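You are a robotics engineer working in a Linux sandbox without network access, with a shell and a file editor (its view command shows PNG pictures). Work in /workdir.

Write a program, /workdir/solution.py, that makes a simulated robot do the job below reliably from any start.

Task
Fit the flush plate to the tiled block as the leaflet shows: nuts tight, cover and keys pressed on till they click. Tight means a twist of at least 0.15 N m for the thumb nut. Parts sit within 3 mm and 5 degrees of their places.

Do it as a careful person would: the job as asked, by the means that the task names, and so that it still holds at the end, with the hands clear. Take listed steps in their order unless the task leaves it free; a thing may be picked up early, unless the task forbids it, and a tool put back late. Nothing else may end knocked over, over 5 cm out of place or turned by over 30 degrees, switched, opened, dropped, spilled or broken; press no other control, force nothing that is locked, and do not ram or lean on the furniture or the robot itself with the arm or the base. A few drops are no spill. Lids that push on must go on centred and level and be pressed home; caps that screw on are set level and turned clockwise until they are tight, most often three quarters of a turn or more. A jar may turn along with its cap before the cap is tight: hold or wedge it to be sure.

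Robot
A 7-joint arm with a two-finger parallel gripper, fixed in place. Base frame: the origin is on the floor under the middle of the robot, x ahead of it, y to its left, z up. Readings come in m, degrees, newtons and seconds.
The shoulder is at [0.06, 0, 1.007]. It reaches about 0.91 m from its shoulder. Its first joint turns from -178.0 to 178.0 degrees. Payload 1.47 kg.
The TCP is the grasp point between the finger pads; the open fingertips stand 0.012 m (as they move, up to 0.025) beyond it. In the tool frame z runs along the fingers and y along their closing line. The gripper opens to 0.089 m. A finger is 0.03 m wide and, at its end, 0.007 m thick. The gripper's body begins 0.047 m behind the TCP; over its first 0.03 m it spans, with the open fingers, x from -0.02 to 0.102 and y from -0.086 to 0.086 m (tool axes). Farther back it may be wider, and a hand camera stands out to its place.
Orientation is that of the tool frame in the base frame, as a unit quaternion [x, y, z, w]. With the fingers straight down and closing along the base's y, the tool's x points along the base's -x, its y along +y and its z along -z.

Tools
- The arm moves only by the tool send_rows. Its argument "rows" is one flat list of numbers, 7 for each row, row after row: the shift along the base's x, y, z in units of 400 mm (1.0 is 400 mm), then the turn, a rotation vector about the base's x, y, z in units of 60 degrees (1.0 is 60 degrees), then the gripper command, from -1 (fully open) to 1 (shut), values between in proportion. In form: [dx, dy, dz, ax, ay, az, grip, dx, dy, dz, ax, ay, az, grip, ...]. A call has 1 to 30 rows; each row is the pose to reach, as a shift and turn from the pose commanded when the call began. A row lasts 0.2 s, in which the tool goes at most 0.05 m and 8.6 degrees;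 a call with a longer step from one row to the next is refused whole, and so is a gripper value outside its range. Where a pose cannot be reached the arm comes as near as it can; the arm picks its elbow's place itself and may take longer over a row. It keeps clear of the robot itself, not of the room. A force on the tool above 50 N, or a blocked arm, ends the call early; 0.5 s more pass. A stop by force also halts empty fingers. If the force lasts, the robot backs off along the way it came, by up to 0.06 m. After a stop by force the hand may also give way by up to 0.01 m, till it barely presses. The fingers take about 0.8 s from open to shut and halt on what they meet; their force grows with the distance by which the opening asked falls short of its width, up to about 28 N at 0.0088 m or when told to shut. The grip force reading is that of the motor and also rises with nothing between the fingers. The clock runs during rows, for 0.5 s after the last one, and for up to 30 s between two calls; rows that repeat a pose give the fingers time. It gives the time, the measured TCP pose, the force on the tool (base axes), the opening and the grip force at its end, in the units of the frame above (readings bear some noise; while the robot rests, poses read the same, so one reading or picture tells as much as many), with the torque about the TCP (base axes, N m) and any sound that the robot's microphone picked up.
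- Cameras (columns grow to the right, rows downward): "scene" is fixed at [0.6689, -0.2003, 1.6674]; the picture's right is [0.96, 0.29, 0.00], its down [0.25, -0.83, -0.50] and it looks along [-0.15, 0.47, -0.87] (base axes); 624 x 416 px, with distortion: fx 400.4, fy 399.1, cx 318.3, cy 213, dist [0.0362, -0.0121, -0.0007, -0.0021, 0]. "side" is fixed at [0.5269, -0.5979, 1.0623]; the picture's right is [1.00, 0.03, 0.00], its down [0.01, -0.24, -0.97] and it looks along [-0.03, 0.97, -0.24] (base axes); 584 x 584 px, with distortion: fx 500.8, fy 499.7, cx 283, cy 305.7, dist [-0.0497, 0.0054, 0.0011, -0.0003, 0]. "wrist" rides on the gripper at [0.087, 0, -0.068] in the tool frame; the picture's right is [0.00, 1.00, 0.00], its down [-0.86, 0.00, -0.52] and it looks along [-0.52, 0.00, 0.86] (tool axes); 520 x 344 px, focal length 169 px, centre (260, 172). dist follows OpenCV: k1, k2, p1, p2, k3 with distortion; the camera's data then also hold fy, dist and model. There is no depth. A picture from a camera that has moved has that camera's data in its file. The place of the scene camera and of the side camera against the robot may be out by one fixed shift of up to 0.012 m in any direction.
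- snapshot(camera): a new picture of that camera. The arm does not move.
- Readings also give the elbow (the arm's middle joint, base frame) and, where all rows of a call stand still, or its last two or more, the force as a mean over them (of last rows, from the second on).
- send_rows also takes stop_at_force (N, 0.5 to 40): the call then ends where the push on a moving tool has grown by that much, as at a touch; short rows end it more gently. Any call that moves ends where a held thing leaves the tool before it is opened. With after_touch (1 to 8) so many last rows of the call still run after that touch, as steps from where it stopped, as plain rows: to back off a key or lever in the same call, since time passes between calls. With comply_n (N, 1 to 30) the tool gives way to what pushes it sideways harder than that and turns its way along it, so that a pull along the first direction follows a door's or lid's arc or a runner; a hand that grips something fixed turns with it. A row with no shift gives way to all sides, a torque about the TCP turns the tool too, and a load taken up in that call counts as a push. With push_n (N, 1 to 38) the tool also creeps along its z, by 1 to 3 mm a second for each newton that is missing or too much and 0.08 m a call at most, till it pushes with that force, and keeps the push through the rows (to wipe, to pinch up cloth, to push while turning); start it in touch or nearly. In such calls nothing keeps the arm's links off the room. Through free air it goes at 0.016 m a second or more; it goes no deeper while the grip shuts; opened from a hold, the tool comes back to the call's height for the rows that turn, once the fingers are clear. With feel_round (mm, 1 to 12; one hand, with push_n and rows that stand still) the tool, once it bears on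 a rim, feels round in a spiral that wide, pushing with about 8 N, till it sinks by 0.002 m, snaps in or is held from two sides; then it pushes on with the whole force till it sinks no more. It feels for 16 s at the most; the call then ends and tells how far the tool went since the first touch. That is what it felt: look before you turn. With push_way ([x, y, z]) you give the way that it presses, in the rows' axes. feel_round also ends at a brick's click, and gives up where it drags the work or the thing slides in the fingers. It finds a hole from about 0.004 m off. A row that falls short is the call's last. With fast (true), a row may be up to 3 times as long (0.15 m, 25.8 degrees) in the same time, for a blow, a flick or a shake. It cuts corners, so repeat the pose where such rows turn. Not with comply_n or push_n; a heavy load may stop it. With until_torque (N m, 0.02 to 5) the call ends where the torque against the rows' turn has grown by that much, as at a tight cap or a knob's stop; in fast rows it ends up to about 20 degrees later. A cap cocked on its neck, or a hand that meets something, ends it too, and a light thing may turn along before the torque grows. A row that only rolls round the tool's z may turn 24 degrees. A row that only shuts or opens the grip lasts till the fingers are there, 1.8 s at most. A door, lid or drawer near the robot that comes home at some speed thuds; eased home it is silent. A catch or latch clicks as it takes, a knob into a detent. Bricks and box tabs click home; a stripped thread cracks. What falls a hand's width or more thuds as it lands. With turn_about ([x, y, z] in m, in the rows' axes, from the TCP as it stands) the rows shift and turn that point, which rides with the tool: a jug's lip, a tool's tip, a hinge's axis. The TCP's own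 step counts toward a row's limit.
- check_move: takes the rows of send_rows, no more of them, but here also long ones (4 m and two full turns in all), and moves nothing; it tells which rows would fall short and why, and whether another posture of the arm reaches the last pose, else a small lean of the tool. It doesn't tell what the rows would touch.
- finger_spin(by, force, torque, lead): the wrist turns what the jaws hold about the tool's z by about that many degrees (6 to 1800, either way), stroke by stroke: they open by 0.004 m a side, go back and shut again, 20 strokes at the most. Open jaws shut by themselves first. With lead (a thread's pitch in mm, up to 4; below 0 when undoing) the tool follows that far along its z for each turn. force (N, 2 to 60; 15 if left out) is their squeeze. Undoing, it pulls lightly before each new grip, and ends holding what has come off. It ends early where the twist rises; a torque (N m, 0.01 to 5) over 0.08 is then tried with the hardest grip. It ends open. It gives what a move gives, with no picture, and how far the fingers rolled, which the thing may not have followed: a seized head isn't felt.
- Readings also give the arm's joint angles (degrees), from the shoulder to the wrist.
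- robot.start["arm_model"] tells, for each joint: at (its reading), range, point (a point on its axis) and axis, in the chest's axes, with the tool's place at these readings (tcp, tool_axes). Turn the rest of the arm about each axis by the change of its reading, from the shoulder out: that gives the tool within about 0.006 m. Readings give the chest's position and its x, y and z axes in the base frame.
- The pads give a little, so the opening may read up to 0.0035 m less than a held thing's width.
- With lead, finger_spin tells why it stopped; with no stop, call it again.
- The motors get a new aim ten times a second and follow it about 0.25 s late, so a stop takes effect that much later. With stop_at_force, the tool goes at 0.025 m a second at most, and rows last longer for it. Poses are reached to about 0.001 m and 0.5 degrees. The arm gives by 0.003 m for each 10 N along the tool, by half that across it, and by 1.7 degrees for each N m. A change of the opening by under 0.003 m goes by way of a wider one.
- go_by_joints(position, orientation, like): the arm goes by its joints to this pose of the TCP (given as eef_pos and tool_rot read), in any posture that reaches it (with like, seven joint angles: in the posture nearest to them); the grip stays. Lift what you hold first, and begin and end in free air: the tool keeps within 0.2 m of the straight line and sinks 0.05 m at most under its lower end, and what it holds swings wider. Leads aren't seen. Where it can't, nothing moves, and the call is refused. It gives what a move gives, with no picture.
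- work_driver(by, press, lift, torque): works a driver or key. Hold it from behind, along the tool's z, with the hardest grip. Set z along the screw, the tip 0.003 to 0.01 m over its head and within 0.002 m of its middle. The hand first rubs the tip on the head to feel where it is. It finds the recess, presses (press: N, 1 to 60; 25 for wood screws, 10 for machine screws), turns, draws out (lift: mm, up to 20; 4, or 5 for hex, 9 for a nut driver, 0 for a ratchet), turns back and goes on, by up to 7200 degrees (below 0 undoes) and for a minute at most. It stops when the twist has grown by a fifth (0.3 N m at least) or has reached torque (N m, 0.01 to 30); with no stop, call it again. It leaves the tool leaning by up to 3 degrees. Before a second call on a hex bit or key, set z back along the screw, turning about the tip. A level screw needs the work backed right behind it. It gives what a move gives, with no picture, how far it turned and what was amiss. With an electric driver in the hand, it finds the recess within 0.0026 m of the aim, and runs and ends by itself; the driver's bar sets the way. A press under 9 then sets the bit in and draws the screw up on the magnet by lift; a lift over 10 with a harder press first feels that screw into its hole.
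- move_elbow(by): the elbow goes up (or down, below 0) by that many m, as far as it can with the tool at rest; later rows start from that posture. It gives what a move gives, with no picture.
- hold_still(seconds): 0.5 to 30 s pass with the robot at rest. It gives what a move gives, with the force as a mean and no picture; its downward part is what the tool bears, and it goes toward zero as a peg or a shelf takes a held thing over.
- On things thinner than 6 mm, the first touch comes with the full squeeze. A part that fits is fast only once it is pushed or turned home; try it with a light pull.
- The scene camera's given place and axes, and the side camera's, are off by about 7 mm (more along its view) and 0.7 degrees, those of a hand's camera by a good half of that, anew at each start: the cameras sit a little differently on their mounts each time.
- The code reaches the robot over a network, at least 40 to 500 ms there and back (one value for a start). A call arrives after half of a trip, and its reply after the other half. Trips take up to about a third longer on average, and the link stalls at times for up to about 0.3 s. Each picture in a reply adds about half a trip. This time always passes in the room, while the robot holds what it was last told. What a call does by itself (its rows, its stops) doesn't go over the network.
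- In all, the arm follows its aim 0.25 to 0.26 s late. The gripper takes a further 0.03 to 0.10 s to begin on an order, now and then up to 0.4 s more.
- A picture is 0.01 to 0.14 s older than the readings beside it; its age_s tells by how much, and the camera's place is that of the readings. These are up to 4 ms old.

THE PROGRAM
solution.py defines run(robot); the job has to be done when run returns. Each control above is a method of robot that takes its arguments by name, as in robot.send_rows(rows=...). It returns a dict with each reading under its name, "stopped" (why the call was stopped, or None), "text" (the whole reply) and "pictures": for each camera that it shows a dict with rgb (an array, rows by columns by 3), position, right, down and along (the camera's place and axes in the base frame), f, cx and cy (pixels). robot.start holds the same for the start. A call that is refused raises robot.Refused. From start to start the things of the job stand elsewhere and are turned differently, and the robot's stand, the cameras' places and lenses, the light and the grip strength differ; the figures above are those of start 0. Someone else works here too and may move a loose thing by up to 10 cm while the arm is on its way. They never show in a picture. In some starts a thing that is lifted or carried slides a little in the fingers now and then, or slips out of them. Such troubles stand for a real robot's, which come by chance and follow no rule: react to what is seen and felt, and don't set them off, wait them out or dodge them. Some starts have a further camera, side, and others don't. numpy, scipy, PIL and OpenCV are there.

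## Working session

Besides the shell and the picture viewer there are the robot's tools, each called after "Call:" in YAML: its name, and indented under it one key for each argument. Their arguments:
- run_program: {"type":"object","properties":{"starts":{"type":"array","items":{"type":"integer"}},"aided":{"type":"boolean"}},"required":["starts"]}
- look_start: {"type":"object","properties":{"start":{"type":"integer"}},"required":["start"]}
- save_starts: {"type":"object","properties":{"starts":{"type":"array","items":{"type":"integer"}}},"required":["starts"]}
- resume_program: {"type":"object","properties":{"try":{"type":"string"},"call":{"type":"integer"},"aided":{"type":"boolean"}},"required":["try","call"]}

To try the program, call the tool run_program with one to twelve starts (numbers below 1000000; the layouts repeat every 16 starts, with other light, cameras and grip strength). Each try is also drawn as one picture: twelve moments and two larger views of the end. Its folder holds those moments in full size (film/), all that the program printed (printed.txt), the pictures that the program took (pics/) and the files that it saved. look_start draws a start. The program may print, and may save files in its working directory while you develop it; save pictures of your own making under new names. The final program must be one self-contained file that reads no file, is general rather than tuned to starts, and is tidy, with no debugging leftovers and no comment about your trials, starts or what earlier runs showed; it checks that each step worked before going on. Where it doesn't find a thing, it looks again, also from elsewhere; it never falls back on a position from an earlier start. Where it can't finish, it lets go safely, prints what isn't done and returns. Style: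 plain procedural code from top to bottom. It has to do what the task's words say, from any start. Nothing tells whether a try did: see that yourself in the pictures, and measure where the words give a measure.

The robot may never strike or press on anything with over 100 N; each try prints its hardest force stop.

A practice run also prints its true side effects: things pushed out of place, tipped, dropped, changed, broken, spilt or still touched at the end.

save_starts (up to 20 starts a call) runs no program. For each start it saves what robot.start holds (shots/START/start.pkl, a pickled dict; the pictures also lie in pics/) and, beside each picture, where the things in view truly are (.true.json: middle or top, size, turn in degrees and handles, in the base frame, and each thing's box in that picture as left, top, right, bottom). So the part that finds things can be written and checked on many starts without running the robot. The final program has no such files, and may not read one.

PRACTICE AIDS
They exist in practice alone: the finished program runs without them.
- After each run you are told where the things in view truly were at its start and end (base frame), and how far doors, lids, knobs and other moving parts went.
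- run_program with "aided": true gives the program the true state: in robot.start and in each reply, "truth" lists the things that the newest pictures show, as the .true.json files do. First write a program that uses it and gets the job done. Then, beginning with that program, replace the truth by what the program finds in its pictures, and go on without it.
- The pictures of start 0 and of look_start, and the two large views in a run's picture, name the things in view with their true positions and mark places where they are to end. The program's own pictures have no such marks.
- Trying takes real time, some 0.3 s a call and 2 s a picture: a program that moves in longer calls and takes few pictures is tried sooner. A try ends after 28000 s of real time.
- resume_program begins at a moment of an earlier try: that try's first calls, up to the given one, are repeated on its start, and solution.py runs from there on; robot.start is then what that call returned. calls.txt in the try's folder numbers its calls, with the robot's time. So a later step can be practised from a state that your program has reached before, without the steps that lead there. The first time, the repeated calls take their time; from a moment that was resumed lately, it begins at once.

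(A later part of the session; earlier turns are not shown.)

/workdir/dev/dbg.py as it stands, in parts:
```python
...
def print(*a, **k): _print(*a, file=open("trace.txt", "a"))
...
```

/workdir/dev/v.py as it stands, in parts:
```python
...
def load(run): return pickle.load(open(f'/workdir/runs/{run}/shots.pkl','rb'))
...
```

Call:
run_program:
  starts: [1008,1009,1010,1011,1012,1013,1014,1015,1016,1017,1018,1019]
  aided: false

```text
start 1008: the program ran to its end; ended at 830 s after 315 calls; force stops 0; side effects: none; picture: runs/039_start1008/film.png
truly, at the start (base frame, m): rocker middle [0.312, 0.517, 0.754], turned -143.0 degrees; push rod middle [0.778, 0.007, 0.747], turned -49.0 degrees; rocker middle [0.314, 0.367, 0.748], turned -150.0 degrees; push rod middle [0.7, -0.053, 0.747], turned -172.0 degrees; guide plate middle [0.177, 0.606, 0.754], turned -48.0 degrees; mounting frame middle [0.322, 0.659, 0.753], turned -48.0 degrees; thumb nut middle [0.839, 0.133, 0.745], turned -125.0 degrees; thumb nut middle [0.478, 0.161, 0.745], turned -78.0 degrees; cover plate middle [0.728, 0.233, 0.758], turned -45.0 degrees; large flush key middle [0.413, 0.263, 0.748], turned -126.0 degrees; small flush key middle [0.664, 0.067, 0.754], turned 81.0 degrees; tiled block middle [0.491, 0.414, 0.769], turned -45.0 degrees; rocker board middle [0.276, 0.618, 0.744], turned -48.0 degrees
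truly, at the end (base frame, m): rocker middle [0.518, 0.402, 0.768], turned -45.0 degrees; push rod middle [0.473, 0.432, 0.779], turned 42.0 degrees; rocker middle [0.481, 0.44, 0.768], turned -45.0 degrees; push rod middle [0.511, 0.395, 0.779], turned -156.0 degrees; guide plate middle [0.492, 0.413, 0.789], turned -45.0 degrees; mounting frame middle [0.492, 0.414, 0.793], turned 135.0 degrees; thumb nut middle [0.549, 0.356, 0.795], turned -72.0 degrees; thumb nut middle [0.433, 0.472, 0.795], turned -85.0 degrees; cover plate middle [0.491, 0.414, 0.798], turned -45.0 degrees; large flush key middle [0.471, 0.434, 0.808], turned -45.0 degrees; small flush key middle [0.511, 0.394, 0.808], turned -45.0 degrees; tiled block middle [0.491, 0.414, 0.769], turned -45.0 degrees; key board middle [0.686, 0.191, 0.758], turned -45.0 degrees; flush plate leaflet middle [0.676, 0.655, 0.873], turned -48.0 degrees; rocker board middle [0.276, 0.618, 0.744], turned -48.0 degrees
truly, parts that move: teal mailer front wall turns from 90 (shut) to 0 (open) degrees: 0 at the start, 0 to 0 on the way, 0 at the end; teal mailer right front ear turns from 90 (shut) to 0 (open) degrees: -0 at the start, -0 to -0 on the way, -0 at the end; teal mailer left front ear turns from 90 (shut) to 0 (open) degrees: -0 at the start, -0 to -0 on the way, -0 at the end; teal mailer left inner wall turns from 90 (shut) to 0 (open) degrees: 0 at the start, 0 to 0 on the way, 0 at the end
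The flush plate is fitted.

start 1009: the program ran to its end; ended at 768 s after 308 calls; force stops 0; side effects: none; picture: runs/039_start1009/film.png
truly, at the start (base frame, m): rocker middle [0.319, 0.096, 0.748], turned -179.0 degrees; push rod middle [0.381, -0.4, 0.753], turned -8.0 degrees; rocker middle [0.349, -0.029, 0.748], turned -7.0 degrees; push rod middle [0.297, -0.569, 0.747], turned -79.0 degrees; guide plate middle [0.393, 0.24, 0.754], turned -88.0 degrees; mounting frame middle [0.538, 0.187, 0.753], turned -88.0 degrees; thumb nut middle [0.297, -0.365, 0.745], turned 27.0 degrees; thumb nut middle [0.377, -0.359, 0.751], turned 20.0 degrees; cover plate middle [0.53, -0.4, 0.758], turned -90.0 degrees; large flush key middle [0.334, -0.196, 0.748], turned -35.0 degrees; small flush key middle [0.546, -0.594, 0.748], turned -113.0 degrees; tiled block middle [0.49, -0.105, 0.769], turned -90.0 degrees; rocker board middle [0.476, 0.185, 0.744], turned -88.0 degrees
truly, at the end (base frame, m): rocker middle [0.501, -0.13, 0.768], turned -90.0 degrees; push rod middle [0.491, -0.079, 0.779], turned -21.0 degrees; rocker middle [0.501, -0.078, 0.768], turned -90.0 degrees; push rod middle [0.49, -0.131, 0.779], turned 164.0 degrees; guide plate middle [0.49, -0.104, 0.789], turned -90.0 degrees; mounting frame middle [0.491, -0.106, 0.793], turned 90.0 degrees; thumb nut middle [0.49, -0.187, 0.795], turned -23.0 degrees; thumb nut middle [0.49, -0.023, 0.795], turned -16.0 degrees; cover plate middle [0.49, -0.105, 0.798], turned -90.0 degrees; large flush key middle [0.49, -0.076, 0.808], turned -90.0 degrees; small flush key middle [0.49, -0.133, 0.808], turned 90.0 degrees; tiled block middle [0.49, -0.105, 0.769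], turned -90.0 degrees; key board middle [0.47, -0.4, 0.758], turned -90.0 degrees; flush plate leaflet middle [0.79, -0.159, 0.873], turned -95.0 degrees; rocker board middle [0.476, 0.185, 0.744], turned -88.0 degrees
The flush plate is fitted.

start 1010: the program ran to its end; ended at 813 s after 328 calls; force stops 0; side effects: none; picture: runs/039_start1010/film.png
truly, at the start (base frame, m): rocker middle [0.145, 0.494, 0.748], turned 10.0 degrees; push rod middle [0.593, 0.12, 0.753], turned 169.0 degrees; rocker middle [0.272, 0.431, 0.748], turned 86.0 degrees; push rod middle [0.494, 0.122, 0.747], turned 115.0 degrees; guide plate middle [0.117, 0.645, 0.754], turned -45.0 degrees; mounting frame middle [0.259, 0.704, 0.753], turned -45.0 degrees; thumb nut middle [0.398, 0.234, 0.745], turned 176.0 degrees; thumb nut middle [0.57, 0.084, 0.745], turned -67.0 degrees; cover plate middle [0.693, 0.269, 0.758], turned -45.0 degrees; large flush key middle [0.528, 0.228, 0.754], turned -45.0 degrees; small flush key middle [0.582, 0.175, 0.754], turned -45.0 degrees; tiled block middle [0.456, 0.449, 0.769], turned -45.0 degrees; key board middle [0.651, 0.226, 0.758], turned -45.0 degrees
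truly, at the end (base frame, m): rocker middle [0.483, 0.438, 0.768], turned -45.0 degrees; push rod middle [0.437, 0.466, 0.779], turned -87.0 degrees; rocker middle [0.445, 0.475, 0.768], turned -45.0 degrees; push rod middle [0.474, 0.431, 0.779], turned -127.0 degrees; guide plate middle [0.456, 0.448, 0.789], turned -45.0 degrees; mounting frame middle [0.455, 0.449, 0.793], turned -45.0 degrees; thumb nut middle [0.398, 0.507, 0.795], turned 166.0 degrees; thumb nut middle [0.514, 0.391, 0.795], turned -77.0 degrees; cover plate middle [0.456, 0.449, 0.798], turned -45.0 degrees; large flush key middle [0.436, 0.469, 0.808], turned -45.0 degrees; small flush key middle [0.476, 0.429, 0.808], turned 135.0 degrees; tiled block middle [0.456, 0.449, 0.769], turned -45.0 degrees; key board middle [0.651, 0.226, 0.758], turned -45.0 degrees; flush plate leaflet middle [0.659, 0.676, 0.873], turned -55.0 degrees; rocker board middle [0.216, 0.661, 0.744], turned -45.0 degrees
The flush plate is fitted.

start 1011: the program ran to its end; ended at 2833 s after 1175 calls; force stops 0; side effects: none; picture: runs/039_start1011/film.png
truly, at the start (base frame, m): rocker middle [0.264, 0.457, 0.754], turned 128.0 degrees; push rod middle [0.71, 0.008, 0.747], turned -40.0 degrees; rocker middle [0.306, 0.333, 0.748], turned -91.0 degrees; push rod middle [0.777, 0.004, 0.747], turned 149.0 degrees; guide plate middle [0.161, 0.602, 0.754], turned -47.0 degrees; mounting frame middle [0.305, 0.658, 0.753], turned -47.0 degrees; thumb nut middle [0.442, 0.188, 0.745], turned -89.0 degrees; thumb nut middle [0.565, 0.074, 0.745], turned -118.0 degrees; cover plate middle [0.728, 0.233, 0.758], turned -45.0 degrees; large flush key middle [0.564, 0.193,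 0.754], turned -45.0 degrees; small flush key middle [0.624, 0.109, 0.754], turned 87.0 degrees; key board middle [0.686, 0.191, 0.758], turned -45.0 degrees
truly, at the end (base frame, m): rocker middle [0.517, 0.402, 0.768], turned -45.0 degrees; push rod middle [0.473, 0.431, 0.779], turned 27.0 degrees; rocker middle [0.48, 0.44, 0.768], turned -45.0 degrees; push rod middle [0.51, 0.394, 0.779], turned -149.0 degrees; guide plate middle [0.492, 0.413, 0.789], turned -45.0 degrees; mounting frame middle [0.491, 0.414, 0.793], turned 135.0 degrees; thumb nut middle [0.433, 0.472, 0.795], turned -88.0 degrees; thumb nut middle [0.549, 0.356, 0.795], turned -125.0 degrees; cover plate middle [0.491, 0.414, 0.798], turned -45.0 degrees; large flush key middle [0.471, 0.434, 0.808], turned -45.0 degrees; small flush key middle [0.584, 0.295, 0.754], turned 135.0 degrees; tiled block middle [0.491, 0.414, 0.769], turned -45.0 degrees; key board middle [0.686, 0.191, 0.758], turned -45.0 degrees; flush plate leaflet middle [0.753, 0.582, 0.873], turned -41.0 degrees
Stopped: the small key was not found. Not done: small key.

start 1012: the program ran to its end; ended at 770 s after 337 calls; force stops 0; side effects: none; picture: runs/039_start1012/film.png
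truly, at the start (base frame, m): rocker middle [0.266, 0.402, 0.754], turned -46.0 degrees; push rod middle [0.785, -0.089, 0.747], turned 14.0 degrees; rocker middle [0.43, 0.176, 0.748], turned -11.0 degrees; push rod middle [0.696, -0.012, 0.753], turned 38.0 degrees; guide plate middle [0.191, 0.479, 0.754], turned -46.0 degrees; mounting frame middle [0.335, 0.536, 0.753], turned -46.0 degrees; thumb nut middle [0.533, 0.017, 0.745], turned -136.0 degrees; thumb nut middle [0.823, -0.024, 0.745], turned 43.0 degrees; cover plate middle [0.764, 0.127, 0.758], turned -45.0 degrees; large flush key middle [0.503, 0.11, 0.748], turned -56.0 degrees; small flush key middle [0.653, 0.033, 0.754], turned -45.0 degrees; rocker board middle [0.29, 0.493, 0.744], turned -46.0 degrees; fingertip towel middle [0.226, 0.807, 0.763], its own corners [[0.277, 0.835, 0.743], [0.307, 0.743, 0.743], [0.252, 0.706, 0.743], [0.257, 0.886, 0.743]], 27% lying open
truly, at the end (base frame, m): rocker middle [0.553, 0.296, 0.768], turned -45.0 degrees; push rod middle [0.508, 0.325, 0.779], turned 62.0 degrees; rocker middle [0.516, 0.333, 0.768], turned -45.0 degrees; push rod middle [0.545, 0.289, 0.779], turned -153.0 degrees; guide plate middle [0.527, 0.307, 0.789], turned -45.0 degrees; mounting frame middle [0.526, 0.308, 0.793], turned 135.0 degrees; thumb nut middle [0.469, 0.366, 0.795], turned -149.0 degrees; thumb nut middle [0.585, 0.249, 0.795], turned 69.0 degrees; cover plate middle [0.527, 0.307, 0.798], turned -45.0 degrees; large flush key middle [0.506, 0.328, 0.808], turned -45.0 degrees; small flush key middle [0.546, 0.288, 0.808], turned -45.0 degrees; tiled block middle [0.527, 0.307, 0.769], turned -45.0 degrees; key board middle [0.721, 0.085, 0.758], turned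 -45.0 degrees; flush plate leaflet middle [0.807, 0.453, 0.873], turned -44.0 degrees; rocker board middle [0.29, 0.493, 0.744], turned -46.0 degrees
The flush plate is fitted.

start 1013: the program ran to its end; ended at 797 s after 326 calls; force stops 0; side effects: none; picture: runs/039_start1013/film.png
truly, at the start (base frame, m): rocker middle [0.281, 0.279, 0.748], turned 126.0 degrees; push rod middle [0.739, -0.025, 0.747], turned -106.0 degrees; rocker middle [0.045, 0.454, 0.748], turned 48.0 degrees; push rod middle [0.46, 0.124, 0.753], turned 12.0 degrees; guide plate middle [0.11, 0.535, 0.754], turned -47.0 degrees; mounting frame middle [0.254, 0.589, 0.753], turned -47.0 degrees; thumb nut middle [0.676, -0.133, 0.745], turned -178.0 degrees; thumb nut middle [0.571, -0.022, 0.751], turned -157.0 degrees; cover plate middle [0.654, 0.159, 0.758], turned -46.0 degrees; large flush key middle [0.555, 0.075, 0.754], turned 4.0 degrees; small flush key middle [0.33, 0.221, 0.748], turned 147.0 degrees; key board middle [0.611, 0.117, 0.758], turned -46.0 degrees
truly, at the end (base frame, m): rocker middle [0.41, 0.369, 0.768], turned -45.0 degrees; push rod middle [0.403, 0.361, 0.779], turned -154.0 degrees; rocker middle [0.447, 0.332, 0.768], turned -45.0 degrees; push rod middle [0.44, 0.324, 0.779], turned -136.0 degrees; guide plate middle [0.421, 0.342, 0.789], turned -45.0 degrees; mounting frame middle [0.421, 0.343, 0.793], turned 135.0 degrees; thumb nut middle [0.479, 0.285, 0.795], turned -130.0 degrees; thumb nut middle [0.363, 0.401, 0.795], turned -165.0 degrees; cover plate middle [0.421, 0.343, 0.798], turned -45.0 degrees; large flush key middle [0.4, 0.364, 0.808], turned 134.0 degrees; small flush key middle [0.44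, 0.323, 0.808], turned 135.0 degrees; tiled block middle [0.421, 0.343, 0.769], turned -45.0 degrees; key board middle [0.611, 0.117, 0.758], turned -46.0 degrees; flush plate leaflet middle [0.639, 0.553, 0.873], turned -52.0 degrees; rocker board middle [0.209, 0.547, 0.744], turned -47.0 degrees
The flush plate is fitted.

start 1014: the program ran to its end; ended at 852 s after 343 calls; force stops 0; side effects: none; picture: runs/039_start1014/film.png
truly, at the start (base frame, m): rocker middle [0.306, 0.364, 0.748], turned 34.0 degrees; push rod middle [0.566, 0.038, 0.747], turned -136.0 degrees; rocker middle [0.306, 0.501, 0.754], turned -31.0 degrees; push rod middle [0.521, 0.141, 0.75], turned -71.0 degrees; guide plate middle [0.18, 0.609, 0.754], turned -50.0 degrees; mounting frame middle [0.327, 0.657, 0.753], turned -50.0 degrees; thumb nut middle [0.681, -0.063, 0.745], turned -129.0 degrees; thumb nut middle [0.813, 0.029, 0.745], turned -172.0 degrees; cover plate middle [0.728, 0.233, 0.758], turned -45.0 degrees; large flush key middle [0.412, 0.271, 0.748], turned 170.0 degrees; small flush key middle [0.617, 0.139, 0.754], turned -45.0 degrees; key board middle [0.686, 0.191, 0.758], turned -45.0 degrees; tiled block middle [0.491, 0.414, 0.769], turned -45.0 degrees
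truly, at the end (base frame, m): rocker middle [0.517, 0.403, 0.768], turned -45.0 degrees; push rod middle [0.474, 0.432, 0.779], turned -97.0 degrees; rocker middle [0.481, 0.439, 0.768], turned -45.0 degrees; push rod middle [0.511, 0.395, 0.779], turned -60.0 degrees; guide plate middle [0.492, 0.414, 0.789], turned -45.0 degrees; mounting frame middle [0.491, 0.413, 0.793], turned 135.0 degrees; thumb nut middle [0.549, 0.356, 0.795], turned -137.0 degrees; thumb nut middle [0.433, 0.472, 0.795], turned -118.0 degrees; cover plate middle [0.491, 0.414, 0.798], turned -45.0 degrees; large flush key middle [0.471, 0.434, 0.808], turned 135.0 degrees; small flush key middle [0.511, 0.394, 0.808], turned -45.0 degrees; tiled block middle [0.491, 0.414, 0.769], turned -45.0 degrees; key board middle [0.686, 0.191, 0.758], turned -45.0 degrees; flush plate leaflet middle [0.703, 0.626, 0.873], turned -45.0 degrees; rocker board middle [0.28, 0.617, 0.744], turned -50.0 degrees
The flush plate is fitted.

start 1015: the program ran to its end; ended at 807 s after 344 calls; force stops 0; side effects: none; picture: runs/039_start1015/film.png
truly, at the start (base frame, m): rocker middle [0.235, 0.316, 0.748], turned -123.0 degrees; push rod middle [0.539, 0.003, 0.747], turned 9.0 degrees; rocker middle [0.34, 0.266, 0.748], turned 158.0 degrees; push rod middle [0.627, -0.078, 0.747], turned 45.0 degrees; guide plate middle [0.186, 0.524, 0.754], turned -46.0 degrees; mounting frame middle [0.329, 0.581, 0.753], turned -46.0 degrees; thumb nut middle [0.719, -0.13, 0.745], turned -130.0 degrees; thumb nut middle [0.884, 0.016, 0.745], turned -24.0 degrees; cover plate middle [0.728, 0.163, 0.758], turned -45.0 degrees; large flush key middle [0.592, 0.087, 0.754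], turned 137.0 degrees; small flush key middle [0.457, 0.168, 0.748], turned 39.0 degrees; rocker board middle [0.285, 0.539, 0.744], turned -46.0 degrees; tiled block middle [0.491, 0.343, 0.769], turned -45.0 degrees
truly, at the end (base frame, m): rocker middle [0.517, 0.332, 0.768], turned -45.0 degrees; push rod middle [0.472, 0.361, 0.779], turned 33.0 degrees; rocker middle [0.48, 0.369, 0.768], turned -46.0 degrees; push rod middle [0.509, 0.324, 0.779], turned -158.0 degrees; guide plate middle [0.491, 0.343, 0.789], turned -45.0 degrees; mounting frame middle [0.492, 0.343, 0.793], turned 135.0 degrees; thumb nut middle [0.549, 0.285, 0.795], turned -138.0 degrees; thumb nut middle [0.433, 0.401, 0.795], turned 27.0 degrees; cover plate middle [0.491, 0.343, 0.798], turned -45.0 degrees; large flush key middle [0.471, 0.363, 0.808], turned 135.0 degrees; small flush key middle [0.511, 0.323, 0.808], turned -45.0 degrees; tiled block middle [0.491, 0.343, 0.769], turned -45.0 degrees; key board middle [0.686, 0.12, 0.758], turned -45.0 degrees; flush plate leaflet middle [0.695, 0.568, 0.873], turned -43.0 degrees; rocker board middle [0.285, 0.539, 0.744], turned -46.0 degrees
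The flush plate is fitted.

start 1016: the program ran to its end; ended at 918 s after 360 calls; force stops 0; side effects: none; picture: runs/039_start1016/film.png
truly, at the start (base frame, m): rocker middle [0.373, 0.231, 0.748], turned 99.0 degrees; push rod middle [0.608, -0.001, 0.747], turned 66.0 degrees; rocker middle [0.401, 0.39, 0.754], turned 170.0 degrees; push rod middle [0.442, -0.248, 0.753], turned 151.0 degrees; guide plate middle [0.41, 0.522, 0.754], turned -89.0 degrees; mounting frame middle [0.554, 0.465, 0.753], turned -89.0 degrees; thumb nut middle [0.582, -0.353, 0.745], turned -10.0 degrees; thumb nut middle [0.451, -0.378, 0.745], turned 65.0 degrees; cover plate middle [0.575, -0.151, 0.758], turned -90.0 degrees; large flush key middle [0.384, 0.155, 0.748], turned 170.0 degrees; small flush key middle [0.39, 0.038, 0.748], turned -164.0 degrees; tiled block middle [0.54, 0.145, 0.769], turned -90.0 degrees; key board middle [0.515, -0.151, 0.758], turned -90.0 degrees
truly, at the end (base frame, m): rocker middle [0.55, 0.171, 0.768], turned -89.0 degrees; rocker middle [0.551, 0.118, 0.768], turned -90.0 degrees; push rod middle [0.539, 0.119, 0.779], turned 169.0 degrees; guide plate middle [0.54, 0.144, 0.789], turned -90.0 degrees; mounting frame middle [0.54, 0.145, 0.793], turned -90.0 degrees; thumb nut middle [0.54, 0.227, 0.795], turned -5.0 degrees; thumb nut middle [0.54, 0.063, 0.795], turned 70.0 degrees; cover plate middle [0.54, 0.145, 0.798], turned -90.0 degrees; large flush key middle [0.54, 0.174, 0.808], turned -91.0 degrees; small flush key middle [0.54, 0.117, 0.808], turned -90.0 degrees; tiled block middle [0.54, 0.145, 0.769], turned -90.0 degrees; key board middle [0.512, -0.16, 0.758], turned -91.0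 degrees; flush plate leaflet middle [0.84, 0.145, 0.873], turned -90.0 degrees; rocker board middle [0.492, 0.465, 0.744], turned -89.0 degrees
The flush plate is fitted.

start 1017: the program ran to its end; ended at 791 s after 329 calls; force stops 0; side effects: none; picture: runs/039_start1017/film.png
truly, at the start (base frame, m): rocker middle [0.156, 0.488, 0.748], turned -132.0 degrees; push rod middle [0.704, 0.063, 0.753], turned 59.0 degrees; rocker middle [0.392, 0.294, 0.748], turned 117.0 degrees; push rod middle [0.586, 0.104, 0.756], turned -14.0 degrees; guide plate middle [0.195, 0.574, 0.754], turned -45.0 degrees; mounting frame middle [0.337, 0.634, 0.753], turned -45.0 degrees; thumb nut middle [0.59, 0.054, 0.745], turned 105.0 degrees; thumb nut middle [0.613, 0.009, 0.745], turned -176.0 degrees; cover plate middle [0.764, 0.198, 0.758], turned -45.0 degrees; large flush key middle [0.461, 0.221, 0.748], turned 97.0 degrees; small flush key middle [0.769, -0.07, 0.748], turned 56.0 degrees; tiled block middle [0.527, 0.378, 0.769], turned -45.0 degrees; rocker board middle [0.293, 0.59, 0.744], turned -45.0 degrees
truly, at the end (base frame, m): rocker middle [0.553, 0.367, 0.768], turned -45.0 degrees; push rod middle [0.509, 0.396, 0.779], turned -64.0 degrees; rocker middle [0.516, 0.403, 0.768], turned -45.0 degrees; push rod middle [0.546, 0.36, 0.779], turned -150.0 degrees; guide plate middle [0.527, 0.378, 0.789], turned -45.0 degrees; mounting frame middle [0.527, 0.379, 0.793], turned 135.0 degrees; thumb nut middle [0.469, 0.436, 0.795], turned 93.0 degrees; thumb nut middle [0.585, 0.32, 0.795], turned 176.0 degrees; cover plate middle [0.527, 0.378, 0.798], turned -45.0 degrees; large flush key middle [0.506, 0.399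, 0.808], turned 135.0 degrees; small flush key middle [0.547, 0.359, 0.808], turned -44.0 degrees; tiled block middle [0.527, 0.378, 0.769], turned -45.0 degrees; key board middle [0.721, 0.156, 0.758], turned -45.0 degrees; flush plate leaflet middle [0.683, 0.65, 0.873], turned -57.0 degrees; rocker board middle [0.293, 0.59, 0.744], turned -45.0 degrees
truly, parts that move: teal mailer front wall turns from 90 (shut) to 0 (open) degrees: 0 at the start, 0 to 0 on the way, 0 at the end; teal mailer right front ear turns from 90 (shut) to 0 (open) degrees: -0 at the start, -0 to -0 on the way, -0 at the end; teal mailer left front ear turns from 90 (shut) to 0 (open) degrees: -0 at the start, -0 to -0 on the way, -0 at the end; teal mailer left inner wall turns from 90 (shut) to 0 (open) degrees: 0 at the start, 0 to 0 on the way, 0 at the end
The flush plate is fitted.

start 1018: the program ran to its end; ended at 742 s after 307 calls; force stops 0; side effects: none; picture: runs/039_start1018/film.png
truly, at the start (base frame, m): rocker middle [0.28, 0.252, 0.748], turned -3.0 degrees; push rod middle [0.688, -0.13, 0.747], turned 124.0 degrees; rocker middle [0.087, 0.393, 0.748], turned -144.0 degrees; push rod middle [0.552, -0.015, 0.753], turned 121.0 degrees; guide plate middle [0.153, 0.489, 0.754], turned -46.0 degrees; mounting frame middle [0.296, 0.546, 0.753], turned -46.0 degrees; thumb nut middle [0.64, -0.16, 0.745], turned 69.0 degrees; thumb nut middle [0.612, -0.046, 0.751], turned -9.0 degrees; cover plate middle [0.693, 0.127, 0.758], turned -45.0 degrees; large flush key middle [0.528, 0.087, 0.754], turned -45.0 degrees; small flush key middle [0.806, -0.112, 0.748], turned 21.0 degrees; tiled block middle [0.456, 0.308, 0.769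], turned -45.0 degrees; rocker board middle [0.251, 0.503, 0.744], turned -46.0 degrees
truly, at the end (base frame, m): rocker middle [0.446, 0.333, 0.768], turned -45.0 degrees; push rod middle [0.438, 0.325, 0.779], turned 1.0 degrees; rocker middle [0.482, 0.297, 0.768], turned -45.0 degrees; push rod middle [0.474, 0.288, 0.779], turned -159.0 degrees; guide plate middle [0.456, 0.307, 0.789], turned -45.0 degrees; mounting frame middle [0.457, 0.308, 0.793], turned 135.0 degrees; thumb nut middle [0.514, 0.249, 0.795], turned 118.0 degrees; thumb nut middle [0.398, 0.365, 0.795], turned 47.0 degrees; cover plate middle [0.456, 0.307, 0.798], turned -45.0 degrees; large flush key middle [0.435, 0.328, 0.808], turned -45.0 degrees; small flush key middle [0.476, 0.288, 0.808], turned -45.0 degrees; tiled block middle [0.456, 0.307, 0.769], turned -45.0 degrees; key board middle [0.651, 0.085, 0.758], turned -45.0 degrees; flush plate leaflet middle [0.668, 0.52, 0.873], turned -45.0 degrees; rocker board middle [0.251, 0.503, 0.744], turned -46.0 degrees
truly, parts that move: teal mailer front wall turns from 90 (shut) to 0 (open) degrees: 0 at the start, 0 to 0 on the way, 0 at the end; teal mailer left front ear turns from 90 (shut) to 0 (open) degrees: -0 at the start, -0 to -0 on the way, -0 at the end; teal mailer right front ear turns from 90 (shut) to 0 (open) degrees: -0 at the start, -0 to -0 on the way, -0 at the end; teal mailer left inner wall turns from 90 (shut) to 0 (open) degrees: 0 at the start, 0 to 0 on the way, 0 at the end; teal mailer right inner wall turns from 90 (shut) to 0 (open) degrees: 0 at the start, 0 to 0 on the way, 0 at the end
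The flush plate is fitted.

start 1019: the program ran to its end; ended at 729 s after 304 calls; force stops 0; side effects: none; picture: runs/039_start1019/film.png
truly, at the start (base frame, m): rocker middle [0.188, 0.334, 0.748], turned -134.0 degrees; push rod middle [0.522, -0.042, 0.747], turned 112.0 degrees; rocker middle [0.291, 0.241, 0.748], turned -100.0 degrees; push rod middle [0.625, 0.321, 0.756], turned -29.0 degrees; guide plate middle [0.105, 0.531, 0.754], turned -47.0 degrees; mounting frame middle [0.25, 0.585, 0.753], turned -47.0 degrees; thumb nut middle [0.727, -0.026, 0.745], turned -131.0 degrees; thumb nut middle [0.661, -0.149, 0.745], turned -133.0 degrees; cover plate middle [0.658, 0.163, 0.758], turned -45.0 degrees; large flush key middle [0.718, -0.11, 0.748], turned 148.0 degrees; small flush key middle [0.393, 0.169, 0.748], turned 41.0 degrees; rocker board middle [0.204, 0.543, 0.744], turned -47.0 degrees; tiled block middle [0.421, 0.343, 0.769], turned -45.0 degrees
truly, at the end (base frame, m): rocker middle [0.446, 0.332, 0.768], turned -45.0 degrees; push rod middle [0.403, 0.361, 0.779], turned 59.0 degrees; rocker middle [0.41, 0.369, 0.768], turned -45.0 degrees; push rod middle [0.439, 0.324, 0.779], turned -153.0 degrees; guide plate middle [0.421, 0.342, 0.789], turned -45.0 degrees; mounting frame middle [0.421, 0.342, 0.793], turned 135.0 degrees; thumb nut middle [0.363, 0.401, 0.795], turned -77.0 degrees; thumb nut middle [0.479, 0.285, 0.795], turned -142.0 degrees; cover plate middle [0.421, 0.343, 0.798], turned -45.0 degrees; large flush key middle [0.4, 0.363, 0.808], turned -45.0 degrees; small flush key middle [0.44, 0.323, 0.808], turned -45.0 degrees; tiled block middle [0.421, 0.343, 0.769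], turned -45.0 degrees; key board middle [0.615, 0.12, 0.758], turned -45.0 degrees; flush plate leaflet middle [0.628, 0.559, 0.873], turned -42.0 degrees; rocker board middle [0.204, 0.543, 0.744], turned -47.0 degrees
The flush plate is fitted.
```

View /workdir/runs/039_start1011/film.png

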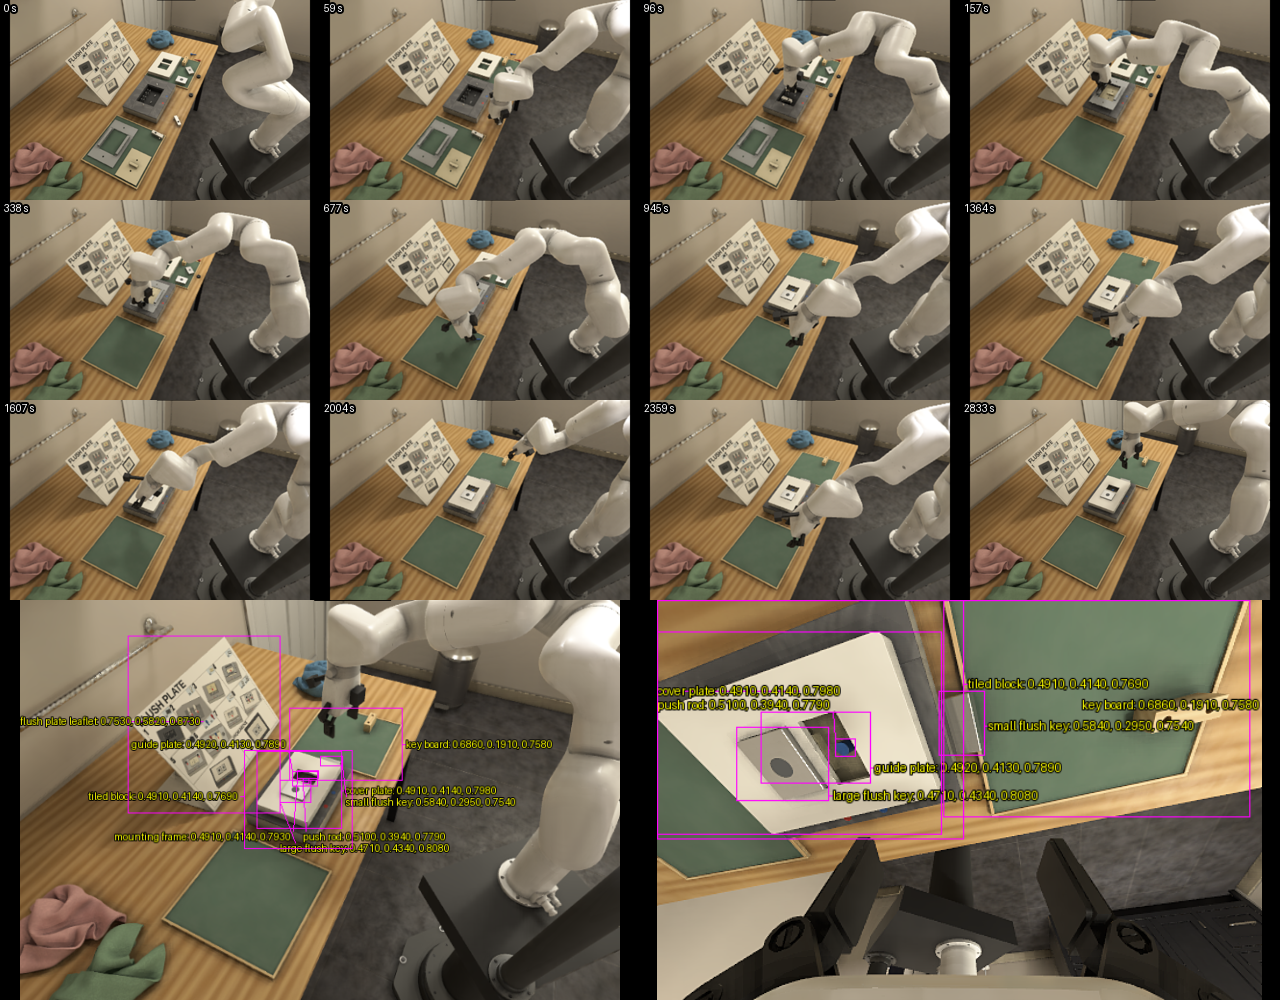

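```bash
cd /workdir/runs/039_start1011; ls; ls pics | wc -l; ls pics | sed -n '95,150p' | tr '\n' ' '; echo; sed -n '285,375p' calls.txt | cut -c1-170
```

```text
calls.txt
film
film.png
pics
printed.txt
solution.py
944
1040_wrist.json 1040_wrist.png 1042_wrist.json 1042_wrist.png 1044_wrist.json 1044_wrist.png 1046_wrist.json 1046_wrist.png 1048_wrist.json 1048_wrist.png 1050_wrist.json 1050_wrist.png 1052_wrist.json 1052_wrist.png 1054_wrist.json 1054_wrist.png 1059_wrist.json 1059_wrist.png 1061_wrist.json 1061_wrist.png 1063_wrist.json 1063_wrist.png 1065_wrist.json 1065_wrist.png 1067_wrist.json 1067_wrist.png 1069_wrist.json 1069_wrist.png 1071_wrist.json 1071_wrist.png 1073_wrist.json 1073_wrist.png 1075_wrist.json 1075_wrist.png 1077_wrist.json 1077_wrist.png 1079_wrist.json 1079_wrist.png 107_wrist.json 107_wrist.png 1081_wrist.json 1081_wrist.png 1083_wrist.json 1083_wrist.png 1086_wrist.json 1086_wrist.png 1088_wrist.json 1088_wrist.png 1090_wrist.json 1090_wrist.png 1092_wrist.json 1092_wrist.png 1094_wrist.json 1094_wrist.png 1096_wrist.json 1096_wrist.png 
285 747.1 s send_rows
286 747.3 s snapshot
287 748.3 s go_by_joints
288 750.1 s send_rows
289 751.2 s send_rows
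290 752.1 s go_by_joints
291 753.1 s send_rows
292 754.6 s send_rows
293 755.5 s go_by_joints
294 756.3 s go_by_joints
295 758.2 s send_rows
296 759.9 s send_rows
297 761.1 s send_rows
298 761.3 s snapshot
299 763.4 s send_rows
300 763.6 s snapshot
301 766.6 s send_rows
302 766.7 s snapshot
303 770.2 s send_rows
304 770.4 s snapshot
305 771.5 s send_rows
306 772.4 s go_by_joints
307 773.2 s go_by_joints
308 774.8 s send_rows
309 776.5 s send_rows
310 776.7 s snapshot
311 777.9 s send_rows
312 781.7 s send_rows
313 782.9 s hold_still
314 784.3 s send_rows
315 785.8 s send_rows
316 788.1 s send_rows
317 788.2 s snapshot
318 790.4 s send_rows
319 790.6 s snapshot
320 792.9 s send_rows
321 793.1 s snapshot
322 806.4 s send_rows
323 806.6 s snapshot
324 808.9 s send_rows
325 809.1 s snapshot
326 821.1 s send_rows
327 821.2 s snapshot
328 823.6 s send_rows
329 823.8 s snapshot
330 836.1 s send_rows
331 836.2 s snapshot
332 839.1 s send_rows
333 839.2 s snapshot
334 841.2 s send_rows
335 841.3 s snapshot
336 843.3 s send_rows
337 843.5 s snapshot
338 846.0 s send_rows
339 846.1 s snapshot
340 848.4 s send_rows
341 848.6 s snapshot
342 850.8 s send_rows
343 850.9 s snapshot
344 852.5 s send_rows
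345 852.7 s snapshot
346 855.0 s send_rows
347 855.1 s snapshot
348 857.9 s send_rows
349 858.0 s snapshot
350 860.8 s send_rows
351 861.0 s snapshot
352 864.7 s send_rows
353 866.6 s go_by_joints
354 869.1 s send_rows
355 869.2 s snapshot
356 872.3 s send_rows
357 872.5 s snapshot
358 886.3 s send_rows
359 886.4 s snapshot
360 887.9 s hold_still
361 888.7 s send_rows
362 890.4 s send_rows
363 891.5 s send_rows
364 891.6 s snapshot
365 894.2 s send_rows
366 894.3 s snapshot
367 909.3 s send_rows
368 909.4 s snapshot
369 911.9 s send_rows
370 912.0 s snapshot
371 925.7 s send_rows
372 925.8 s snapshot
373 926.8 s send_rows
374 928.6 s go_by_joints
375 930.7 s send_rows
```

```bash
cd /workdir/runs/039_start1011; rm -f /tmp/a.png; python3 - <<'E'
import cv2, json, numpy as np
P=np.array([0.584,0.295,0.754])
tiles=[]
for n in (310,317,319,321,323,325,327,329,355,357,359,364):
    im=cv2.imread(f'pics/{n}_wrist.png'); c=json.load(open(f'pics/{n}_wrist.json'))
    d=P-np.array(c['position']); z=d@np.array(c['along']); u=c['cx']+c['f']*(d@np.array(c['right']))/z; v=c['cy']+c['f']*(d@np.array(c['down']))/z
    im=cv2.copyMakeBorder(im,200,200,200,200,cv2.BORDER_CONSTANT)
    u,v=int(np.clip(u,-100,600))+200,int(np.clip(v,-100,440))+200
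    t=cv2.resize(im[v-45:v+45,u-45:u+45],None,fx=3.5,fy=3.5,interpolation=cv2.INTER_CUBIC)
    cv2.putText(t,str(n),(4,16),0,0.6,(0,255,255),2); tiles.append(t)
cv2.imwrite('/tmp/a.png',np.vstack([np.hstack(tiles[i:i+4]) for i in (0,4,8)]))
E
cat /workdir/dev/p2_models.py; sed -n 286,323p /workdir/dev/p6_parts.py; sed -n 1,34p /workdir/dev/p7_plan.py
```

```text
# ---------------------------------------------------------------- shapes of the things
# An outline is a list of samples: point, direction, and +1 or -1 where the side to the left of
# the direction (seen from above) is the brighter or the darker one, 0 where either may be.

def line(a, b, sign, spacing=3.0):
    a, b = np.array(a, float), np.array(b, float)
    length = np.linalg.norm(b - a)
    t = np.linspace(1.8, length - 1.8, max(2, int(length / spacing)))[:, None]
    way = np.tile((b - a) / length, (len(t), 1))
    return np.c_[a + t * way, way, np.full(len(t), sign)]


def polygon(corners, z, sign, spacing):
    return np.vstack([line((*corners[i - 1], z), (*corners[i], z), sign, spacing) for i in range(len(corners))])


def rectangle(x0, x1, y0, y1, z, sign, spacing=3.0):
    return polygon([(x0, y0), (x1, y0), (x1, y1), (x0, y1)], z, sign, spacing)


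def ring(x, y, z, radius, sign, count=16):
    a = np.arange(count) * 2 * np.pi / count
    return np.c_[x + radius * np.cos(a), y + radius * np.sin(a), np.full(count, z),
                 -np.sin(a), np.cos(a), np.zeros(count), np.full(count, sign)]


def key_outline(half_width, dot):
    return np.vstack([rectangle(-half_width, half_width, -31.5, 31.5, 0, 0), ring(0, 0, 0, dot, -1, 32)])


def cylinder(axis, *sections):
    """Points round a body of revolution; each section is a place on the axis and a radius."""
    circles = [ring(0, 0, place, radius, 0, 24)[:, :3] for place, radius in sections]
    return np.roll(np.vstack(circles), axis + 1, axis=1)


ROD = [cylinder(1, (-7, 5.8), (-5.8, 7), (7, 7)), cylinder(1, (7, 3), (31, 3), (35, 1.8))]
NUT = [cylinder(2, (-11, 12), (0, 12))]
OUTLINES = {
    "block": np.vstack([rectangle(-67.5, 67.5, -51.5, 51.5, 0, -1, 5), rectangle(-130, 130, -97, 97, 0, 0, 10)]
                       + [ring(x, -85, 0, 5.9, 0) for x in (-26, 26)]
                       + [rectangle(x - 7, x + 7, -17, -11, -26, 1, 2) for x in (-26, 26)]),
    "rocker": np.vstack([rectangle(-8, 8, -29.5, 29.5, 0, 1, 2.5), ring(0, -10.5, 0, 5, -1, 24)]),
    "guide plate": np.vstack([rectangle(-67, 67, -51, 51, 0, 1, 5)] + [ring(x, 0, 0, 3.5, -1) for x in (-26, 26)]),
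    "frame": np.vstack([rectangle(-105.6, 105.6, -68, 68, 0, 0, 7), line((58, 36, 0), (58, -36, 0), 0, 5),
                        line((-58, -36, 0), (-58, 36, 0), 0, 5)] + [ring(x, 0, 0, 3.5, -1) for x in (-82, 82)]),
    "nut": np.vstack([ring(0, 0, 0, 12, 0, 32), ring(0, 0, 0, 3.2, -1)]),
    "cover": np.vstack([rectangle(-110.2, 110.2, -72.5, 72.5, 0, 1, 8), rectangle(-55.3, -2.7, -32.6, 32.6, 0, -1, 5),
                        rectangle(8.9, 47.5, -32.6, 32.6, 0, -1, 5)]),
    "large key": key_outline(24.9, 10.1),
    "small key": key_outline(17.9, 7.25),
    "board": rectangle(-131, 131, -138.5, 138.5, 0, -1, 8),
    "holder": np.vstack([rectangle(-33, 33, -11, 11, 0, 0)] + [ring(x, 0, 0, 4, -1) for x in (-20, 20)]),
}

# How high a thing's origin is over what it lies on, and after which turn it looks the same.
HEIGHTS = {"board": 9, "holder": 30, "cover": 23.8, "frame": 4, "guide plate": 4.8, "rocker": 16, "nut": 11,
           "red rod": 7, "blue rod": 7, "large key": 16, "small key": 16}
SYMMETRY = {"rocker": 360, "guide plate": 180, "frame": 180, "nut": 1, "red rod": 360, "blue rod": 360, "cover": 360,
            "large key": 180, "small key": 180, "board": 180, "holder": 180}
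# The room that a thing takes up, as boxes: from and to in x, in y and in z.
BOXES = {
    "block": [(-130, -62, -97, 97, -46, 0), (62, 130, -97, 97, -46, 0), (-62, 62, -97, -46, -46, 0),
              (-62, 62, 46, 97, -46, 0), (-62, 62, -46, 46, -46, -26), (-41, 41, 20, 40, -46, -10),
              (-85, -79, -3, 3, 0, 13), (79, 85, -3, 3, 0, 13)],
    "board": [(-135, 135, -142.5, 142.5, -9, -3.2), (-135, -131, -142.5, 142.5, -9, 0), (131, 135, -142.5, 142.5, -9, 0),
              (-135, 135, -142.5, -138.5, -9, 0), (-135, 135, 138.5, 142.5, -9, 0)],
    "holder": [(-33, 33, -11, 11, -30, 0)],
    "rocker": [(-8, 8, -29.5, 29.5, -16, 0), (-15, 15, 16.5, 22.5, -11, -5)],
    "guide plate": [(-67, 67, -51, 51, -4.8, 0), (-5, 5, -20, 20, 0, 11)],
    "frame": [(-105.6, -58, -68, 68, -4, 0), (58, 105.6, -68, 68, -4, 0), (-58, 58, -68, -42, -4, 0), (-58, 58, 42, 68, -4, 0),
              (-50, 50, -55, -43, 0, 11), (-50, 50, 43, 55, 0, 11)],
    "nut": [(-11, 11, -11, 11, -11, 0)],
    "red rod": [(-7, 7, -7, 7, -7, 7), (-3, 3, 7, 35, -3, 3)],
    "cover": [(-110, -55, -72.5, 72.5, -23.8, 0), (47, 110, -72.5, 72.5, -23.8, 0), (-2.8, 9, -33, 33, -23.8, 0),
              (-55, 47, -72.5, -32.5, -23.8, 0), (-55, 47, 32.5, 72.5, -23.8, 0)],
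    "large key": [(-25.5, 25.5, -32, 32, -16, 0)],
    "small key": [(-18.5, 18.5, -32, 32, -16, 0)],
}
BOXES["blue rod"] = BOXES["red rod"]
# Weights of red, green and blue that bring out a coloured thing.
TINTS = {"red rod": (600, -810, 0), "blue rod": (-477, -477, 900), "board": (-1000, 1000, 0)}
HOLES = {"holder": 20, "guide plate": 26}  # how far from their middles the holes for the rods are
CLICKING = ("cover", "large key", "small key")
LARGE = ("holder", "cover", "frame", "guide plate")
# The other ways in which a small part can come to lie after a fall, each as a pitch and a roll.
LIES = {"rocker": [(90, 0)], "nut": [(90, 0)], "large key": [(180, 0), (90, 0), (0, 90)], "small key": [(180, 0), (90, 0), (0, 90)]}
NUT_FLIP = pose(z=-11, roll=180)

# The leaflet's steps, each with the part's place from left to right on the block.
STEPS = [("rocker", -26), ("rocker", 26), ("guide plate", 0), ("frame", 0), ("nut", -82), ("nut", 82),
         ("red rod", -26), ("blue rod", 26), ("cover", 0), ("large key", -29), ("small key", 28.2)]
# What each part is lined up with, and its y and z when fitted.
SEATS = {"rocker": ("block", 10.5, -10), "guide plate": ("block", 0, -0.2), "frame": ("block", 0, 4), "nut": ("block", 0, 15),
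         "red rod": ("guide plate", 0, 7), "blue rod": ("guide plate", 0, 7), "cover": ("frame", 0, 23.8),
         "large key": ("cover", 0, 30), "small key": ("cover", 0, 30)}
# How high over its goal a part may first touch, and from how high it is surely on its way in.
ENTRIES = {"rocker": (16, 5), "guide plate": (5, 1.2), "frame": (13, 2.5), "nut": (3, 1.2), "cover": (15, 2),
           "large key": (10, 2.5), "small key": (10, 2.5)}
# Places in the block's frame to look down on: a first round, and a second if something is missing.
SURVEYS = ([(-300, -110), (-60, -150), (160, -90), (420, -110)],
           [(480, 20), (300, -190), (150, 40), (0, -20), (-150, 20), (-200, -190), (-420, -60)])
NUT_TORQUE = 0.25
TABLE_HEIGHT = 740.0
BLOCK_HEIGHT = 46.0
BOARD_HEIGHT = 5.8


def box_points(box, spacing):
    counts = [int(np.ceil((high - low) / spacing)) + 1 for low, high in zip(box[::2], box[1::2])]
    grid = np.stack(np.meshgrid(*[np.linspace(*ends) for ends in zip(box[::2], box[1::2], counts)]), -1).reshape(-1, 3)
    return grid[((grid == box[::2]) | (grid == box[1::2])).any(1)]


@functools.cache
def surface(kind):
    """Points all over a part."""
    if kind == "nut":
        return cylinder(2, *[(z, 12) for z in range(-11, 1)])
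    if kind.endswith("rod"):
        return cylinder(1, (-7, 5.8), *[(y, 7) for y in np.linspace(-5.8, 7, 8)], *[(y, 3) for y in range(9, 32, 2)], (33, 2.4), (35.3, 1.6))
    return np.vstack([box_points(box, 2.5 if kind in LIES else 20) for box in BOXES[kind]])


def overturned(kind, T):
    return kind in LIES and lean(T) > 45


def upper_face(kind, T):
    """For a part at T: the frame, within the part's, of the face that is on top; its outline; its height."""
    if not overturned(kind, T):
        return np.eye(4), OUTLINES[kind], HEIGHTS[kind]
    side = max([pose(pitch=90), pose(pitch=-90), pose(pitch=180), pose(roll=90), pose(roll=-90)], key=lambda side: (T @ side)[2, 2])
    corners = apply(inv(side), box_points(BOXES[kind][0], 999))
    low, high = corners.min(0), corners.max(0)
    x, y, height = high - low
    outline = rectangle(0.3 - x / 2, x / 2 - 0.3, 0.3 - y / 2, y / 2 - 0.3, 0, 1, 2.5)
    return side @ pose(*(low + high)[:2] / 2, high[2]), outline, height


def share_in_sight(T, thing, view=None):
    """How much of the thing the wrist camera can see with the tool at T; given a view, past the fingers too."""
    points = apply(thing["pose"], surface(thing["kind"]))
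    clear = in_sight((T @ MOUNT)[:3, 3], points, thing["kind"])
    return (clear & visible(view, project(view, points)) if view else clear).mean()


def look_across(thing):
    """A slanting picture of a rod from its side, which tells its height and its slope."""
    middle = apply(thing["pose"], (0, 10, 0))
    options = []
    for yaw, pitch in itertools.product(range(-120, 121, 15), (0, 12)):
        T = camera_on(middle, 185, azimuth(middle) + yaw, pitch)
        if posture_for(T) is not None:
            across = np.linalg.norm(np.cross(T[:3, 1], thing["pose"][:3, 0]))
            options.append((share_in_sight(T, thing) ** 2 * (0.5 + across) - abs(yaw) / 500 - pitch / 60, T))
    if options:
        travel(max(options, key=lambda option: option[0])[1])
    return snapshot()


def recheck_block():
    """Measures the block again, by its cover once that is on. If it has moved, the fitted parts have moved with it."""
    fitted = [thing for thing in state["things"] if thing["settled"] and thing["kind"] in SEATS]
    kind, before = next((("cover", thing["pose"]) for thing in fitted if thing["kind"] == "cover"), ("block", state["block"]))
    view = look_down(before[:3, 3], 300)
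    T, quality = fit_thing([view], kind, before, (5, 5, 0.1, 0, 0, 3), (6, 4, 3, 2, 1.5, 1.5))
    trace("block again", T, quality)
    if quality < 0.35:
        T, quality = find_block()[0], 1
    if quality > fit_thing([view], kind, before, (0.01,) * 6, (1.5, 1.5))[1] + 0.25:
        move = pose(*T[:2, 3], before[2, 3], heading(T[:, 0])) @ inv(before)
        trace("BLOCK MOVED", gap(T, before)[0])
        state["block"] = move @ state["block"]
        for thing in fitted:
            thing["pose"] = move @ thing["pose"]


# ---------------------------------------------------------------- planning a grip

TIGHT = 25.0  # the cost of a grip at which the hand may brush what lies beside the part


@functools.cache
def hand_points(opening):
    """Points on the fingers, the gripper's body, the camera and the wrist, in the tool's frame."""
    tip = finger_length(opening)
    profile = ((0, 7), (5, 7.7), (10, 8.3), (16, 9), (23, 10), (31, 11), (39, 12), (46, 19), (53, 26), (60, 33))
    fingers = [(x, side * (opening / 2 + y), tip - s) for side in (-1, 1) for x in range(-15, 16, 5)
               for s, outer in profile for y in (0, outer)]
    span = opening / 2 + 42
    boxes = [(-25, 27, -span, span, -77, -45), (-38, 38, -55, 55, -150, -70), (-57, 0, -35, 35, -123, -83),
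             (27, 76, -50, 50, -100, -58), (76, 112, -50, 50, -110, -74), (-48, 48, -48, 48, -300, -150)]
    return np.vstack([fingers] + [box_points(box, 25) for box in boxes])


def obstacles(but=None):
    """All known boxes in the room: their frames' inverses, their low and their high corners."""
    block = state["block"]
    placed = [(block, box) for box in BOXES["block"] + [(-900, 900, -400, 500, -90, -BLOCK_HEIGHT)]]
    placed.append((block @ pose(0, 165, -BLOCK_HEIGHT, roll=-20), (-230, 250, 0, 200, -50, 285)))
    placed += [(thing["pose"], box) for thing in state["things"] if thing is not but and thing["pose"] is not None
               for box in BOXES[thing["kind"]]]
    corners = np.array([box for _, box in placed], float)
    return np.array([inv(T) for T, _ in placed]), corners[:, ::2], corners[:, 1::2]


def clearance(points, boxes):
    """The least distance of the points from the boxes. Room above a box counts four times."""
    frames, low, high = boxes
    local = np.einsum("bij,nj->nbi", frames[:, :3, :3], points[points[:, 2] < state["table"] + 290], optimize=True)
    outside = np.maximum(low - frames[:, :3, 3] - local, local + frames[:, :3, 3] - high)[ WARN:0@0.009] global loadsave.cpp:275 findDecoder imread_('pics/310_wrist.png'): can't open/read file: check file path/integrity
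Traceback (most recent call last):
  File "<stdin>", line 5, in <module>
FileNotFoundError: [Errno 2] No such file or directory: 'pics/310_wrist.json'
```

View /tmp/a.png

```text
The path /tmp/a.png does not exist. Please provide a valid path.
```

```bash
cd /workdir/runs/039_start1011; ls pics | grep png | sort -n | sed -n '85,125p' | tr '\n' ' '; cat pics/$(ls pics | grep json | sort -n | sed -n 90p)
```

```text
360_wrist.png 362_wrist.png 364_wrist.png 366_wrist.png 368_wrist.png 371_wrist.png 373_wrist.png 375_wrist.png 377_wrist.png 379_wrist.png 381_wrist.png 383_wrist.png 385_wrist.png 387_wrist.png 389_wrist.png 391_wrist.png 395_wrist.png 397_wrist.png 400_wrist.png 405_wrist.png 407_wrist.png 409_wrist.png 411_wrist.png 413_wrist.png 417_wrist.png 420_wrist.png 424_wrist.png 426_wrist.png 428_wrist.png 430_wrist.png 432_wrist.png 434_wrist.png 436_wrist.png 438_wrist.png 440_wrist.png 442_wrist.png 444_wrist.png 446_wrist.png 449_wrist.png 454_wrist.png 456_wrist.png {"position": [0.2065, 0.546, 1.0207], "right": [0.9685, -0.2489, -0.002], "down": [-0.2489, -0.9685, -0.0005], "along": [-0.0019, 0.0009, -1.0], "f": 169.4, "cx": 260.0, "cy": 172.0, "age_s": 0.019}
```

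```bash
cd /workdir/dev; cat > gp.py <<'E'
import cv2, json, numpy as np, glob, os, re
def pics(run):
    calls=[int(l.split()[0]) for l in open(f'/workdir/runs/{run}/calls.txt') if 'snapshot' in l]
    files=sorted(glob.glob(f'/workdir/runs/{run}/pics/*_wrist.png'),key=lambda f:int(os.path.basename(f).split('_')[0]))
    files=files[len(files)-len(calls):]
    return dict(zip(calls,files))
def pic(f):
    c=json.load(open(f[:-3]+'json')); c['rgb']=cv2.imread(f)[...,::-1].copy(); return c
def crop(f,P,r=45,s=3.5,label=''):
    im=cv2.imread(f); c=json.load(open(f[:-3]+'json'))
    d=np.array(P)-np.array(c['position']); z=d@np.array(c['along']); u=c['cx']+c['f']*(d@np.array(c['right']))/z; v=c['cy']+c['f']*(d@np.array(c['down']))/z
    im=cv2.copyMakeBorder(im,200,200,200,200,cv2.BORDER_CONSTANT)
    u,v=int(np.clip(u,-100,600))+200,int(np.clip(v,-100,440))+200
    t=cv2.resize(im[v-r:v+r,u-r:u+r],None,fx=s,fy=s,interpolation=cv2.INTER_CUBIC)
    cv2.putText(t,str(label),(4,16),0,0.6,(0,255,255),2); return t
E
rm -f /tmp/a.png; python3 - <<'E'
from gp import *
F=pics('039_start1011'); print(len(F), F[310], F[317])
tiles=[crop(F[n],(0.584,0.295,0.754),label=n) for n in (310,317,319,321,323,325,327,329,355,357,359,364)]
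cv2.imwrite('/tmp/a.png',np.vstack([np.hstack(tiles[i:i+4]) for i in (0,4,8)]))
E
```

```text
469 /workdir/runs/039_start1011/pics/348_wrist.png /workdir/runs/039_start1011/pics/355_wrist.png
```

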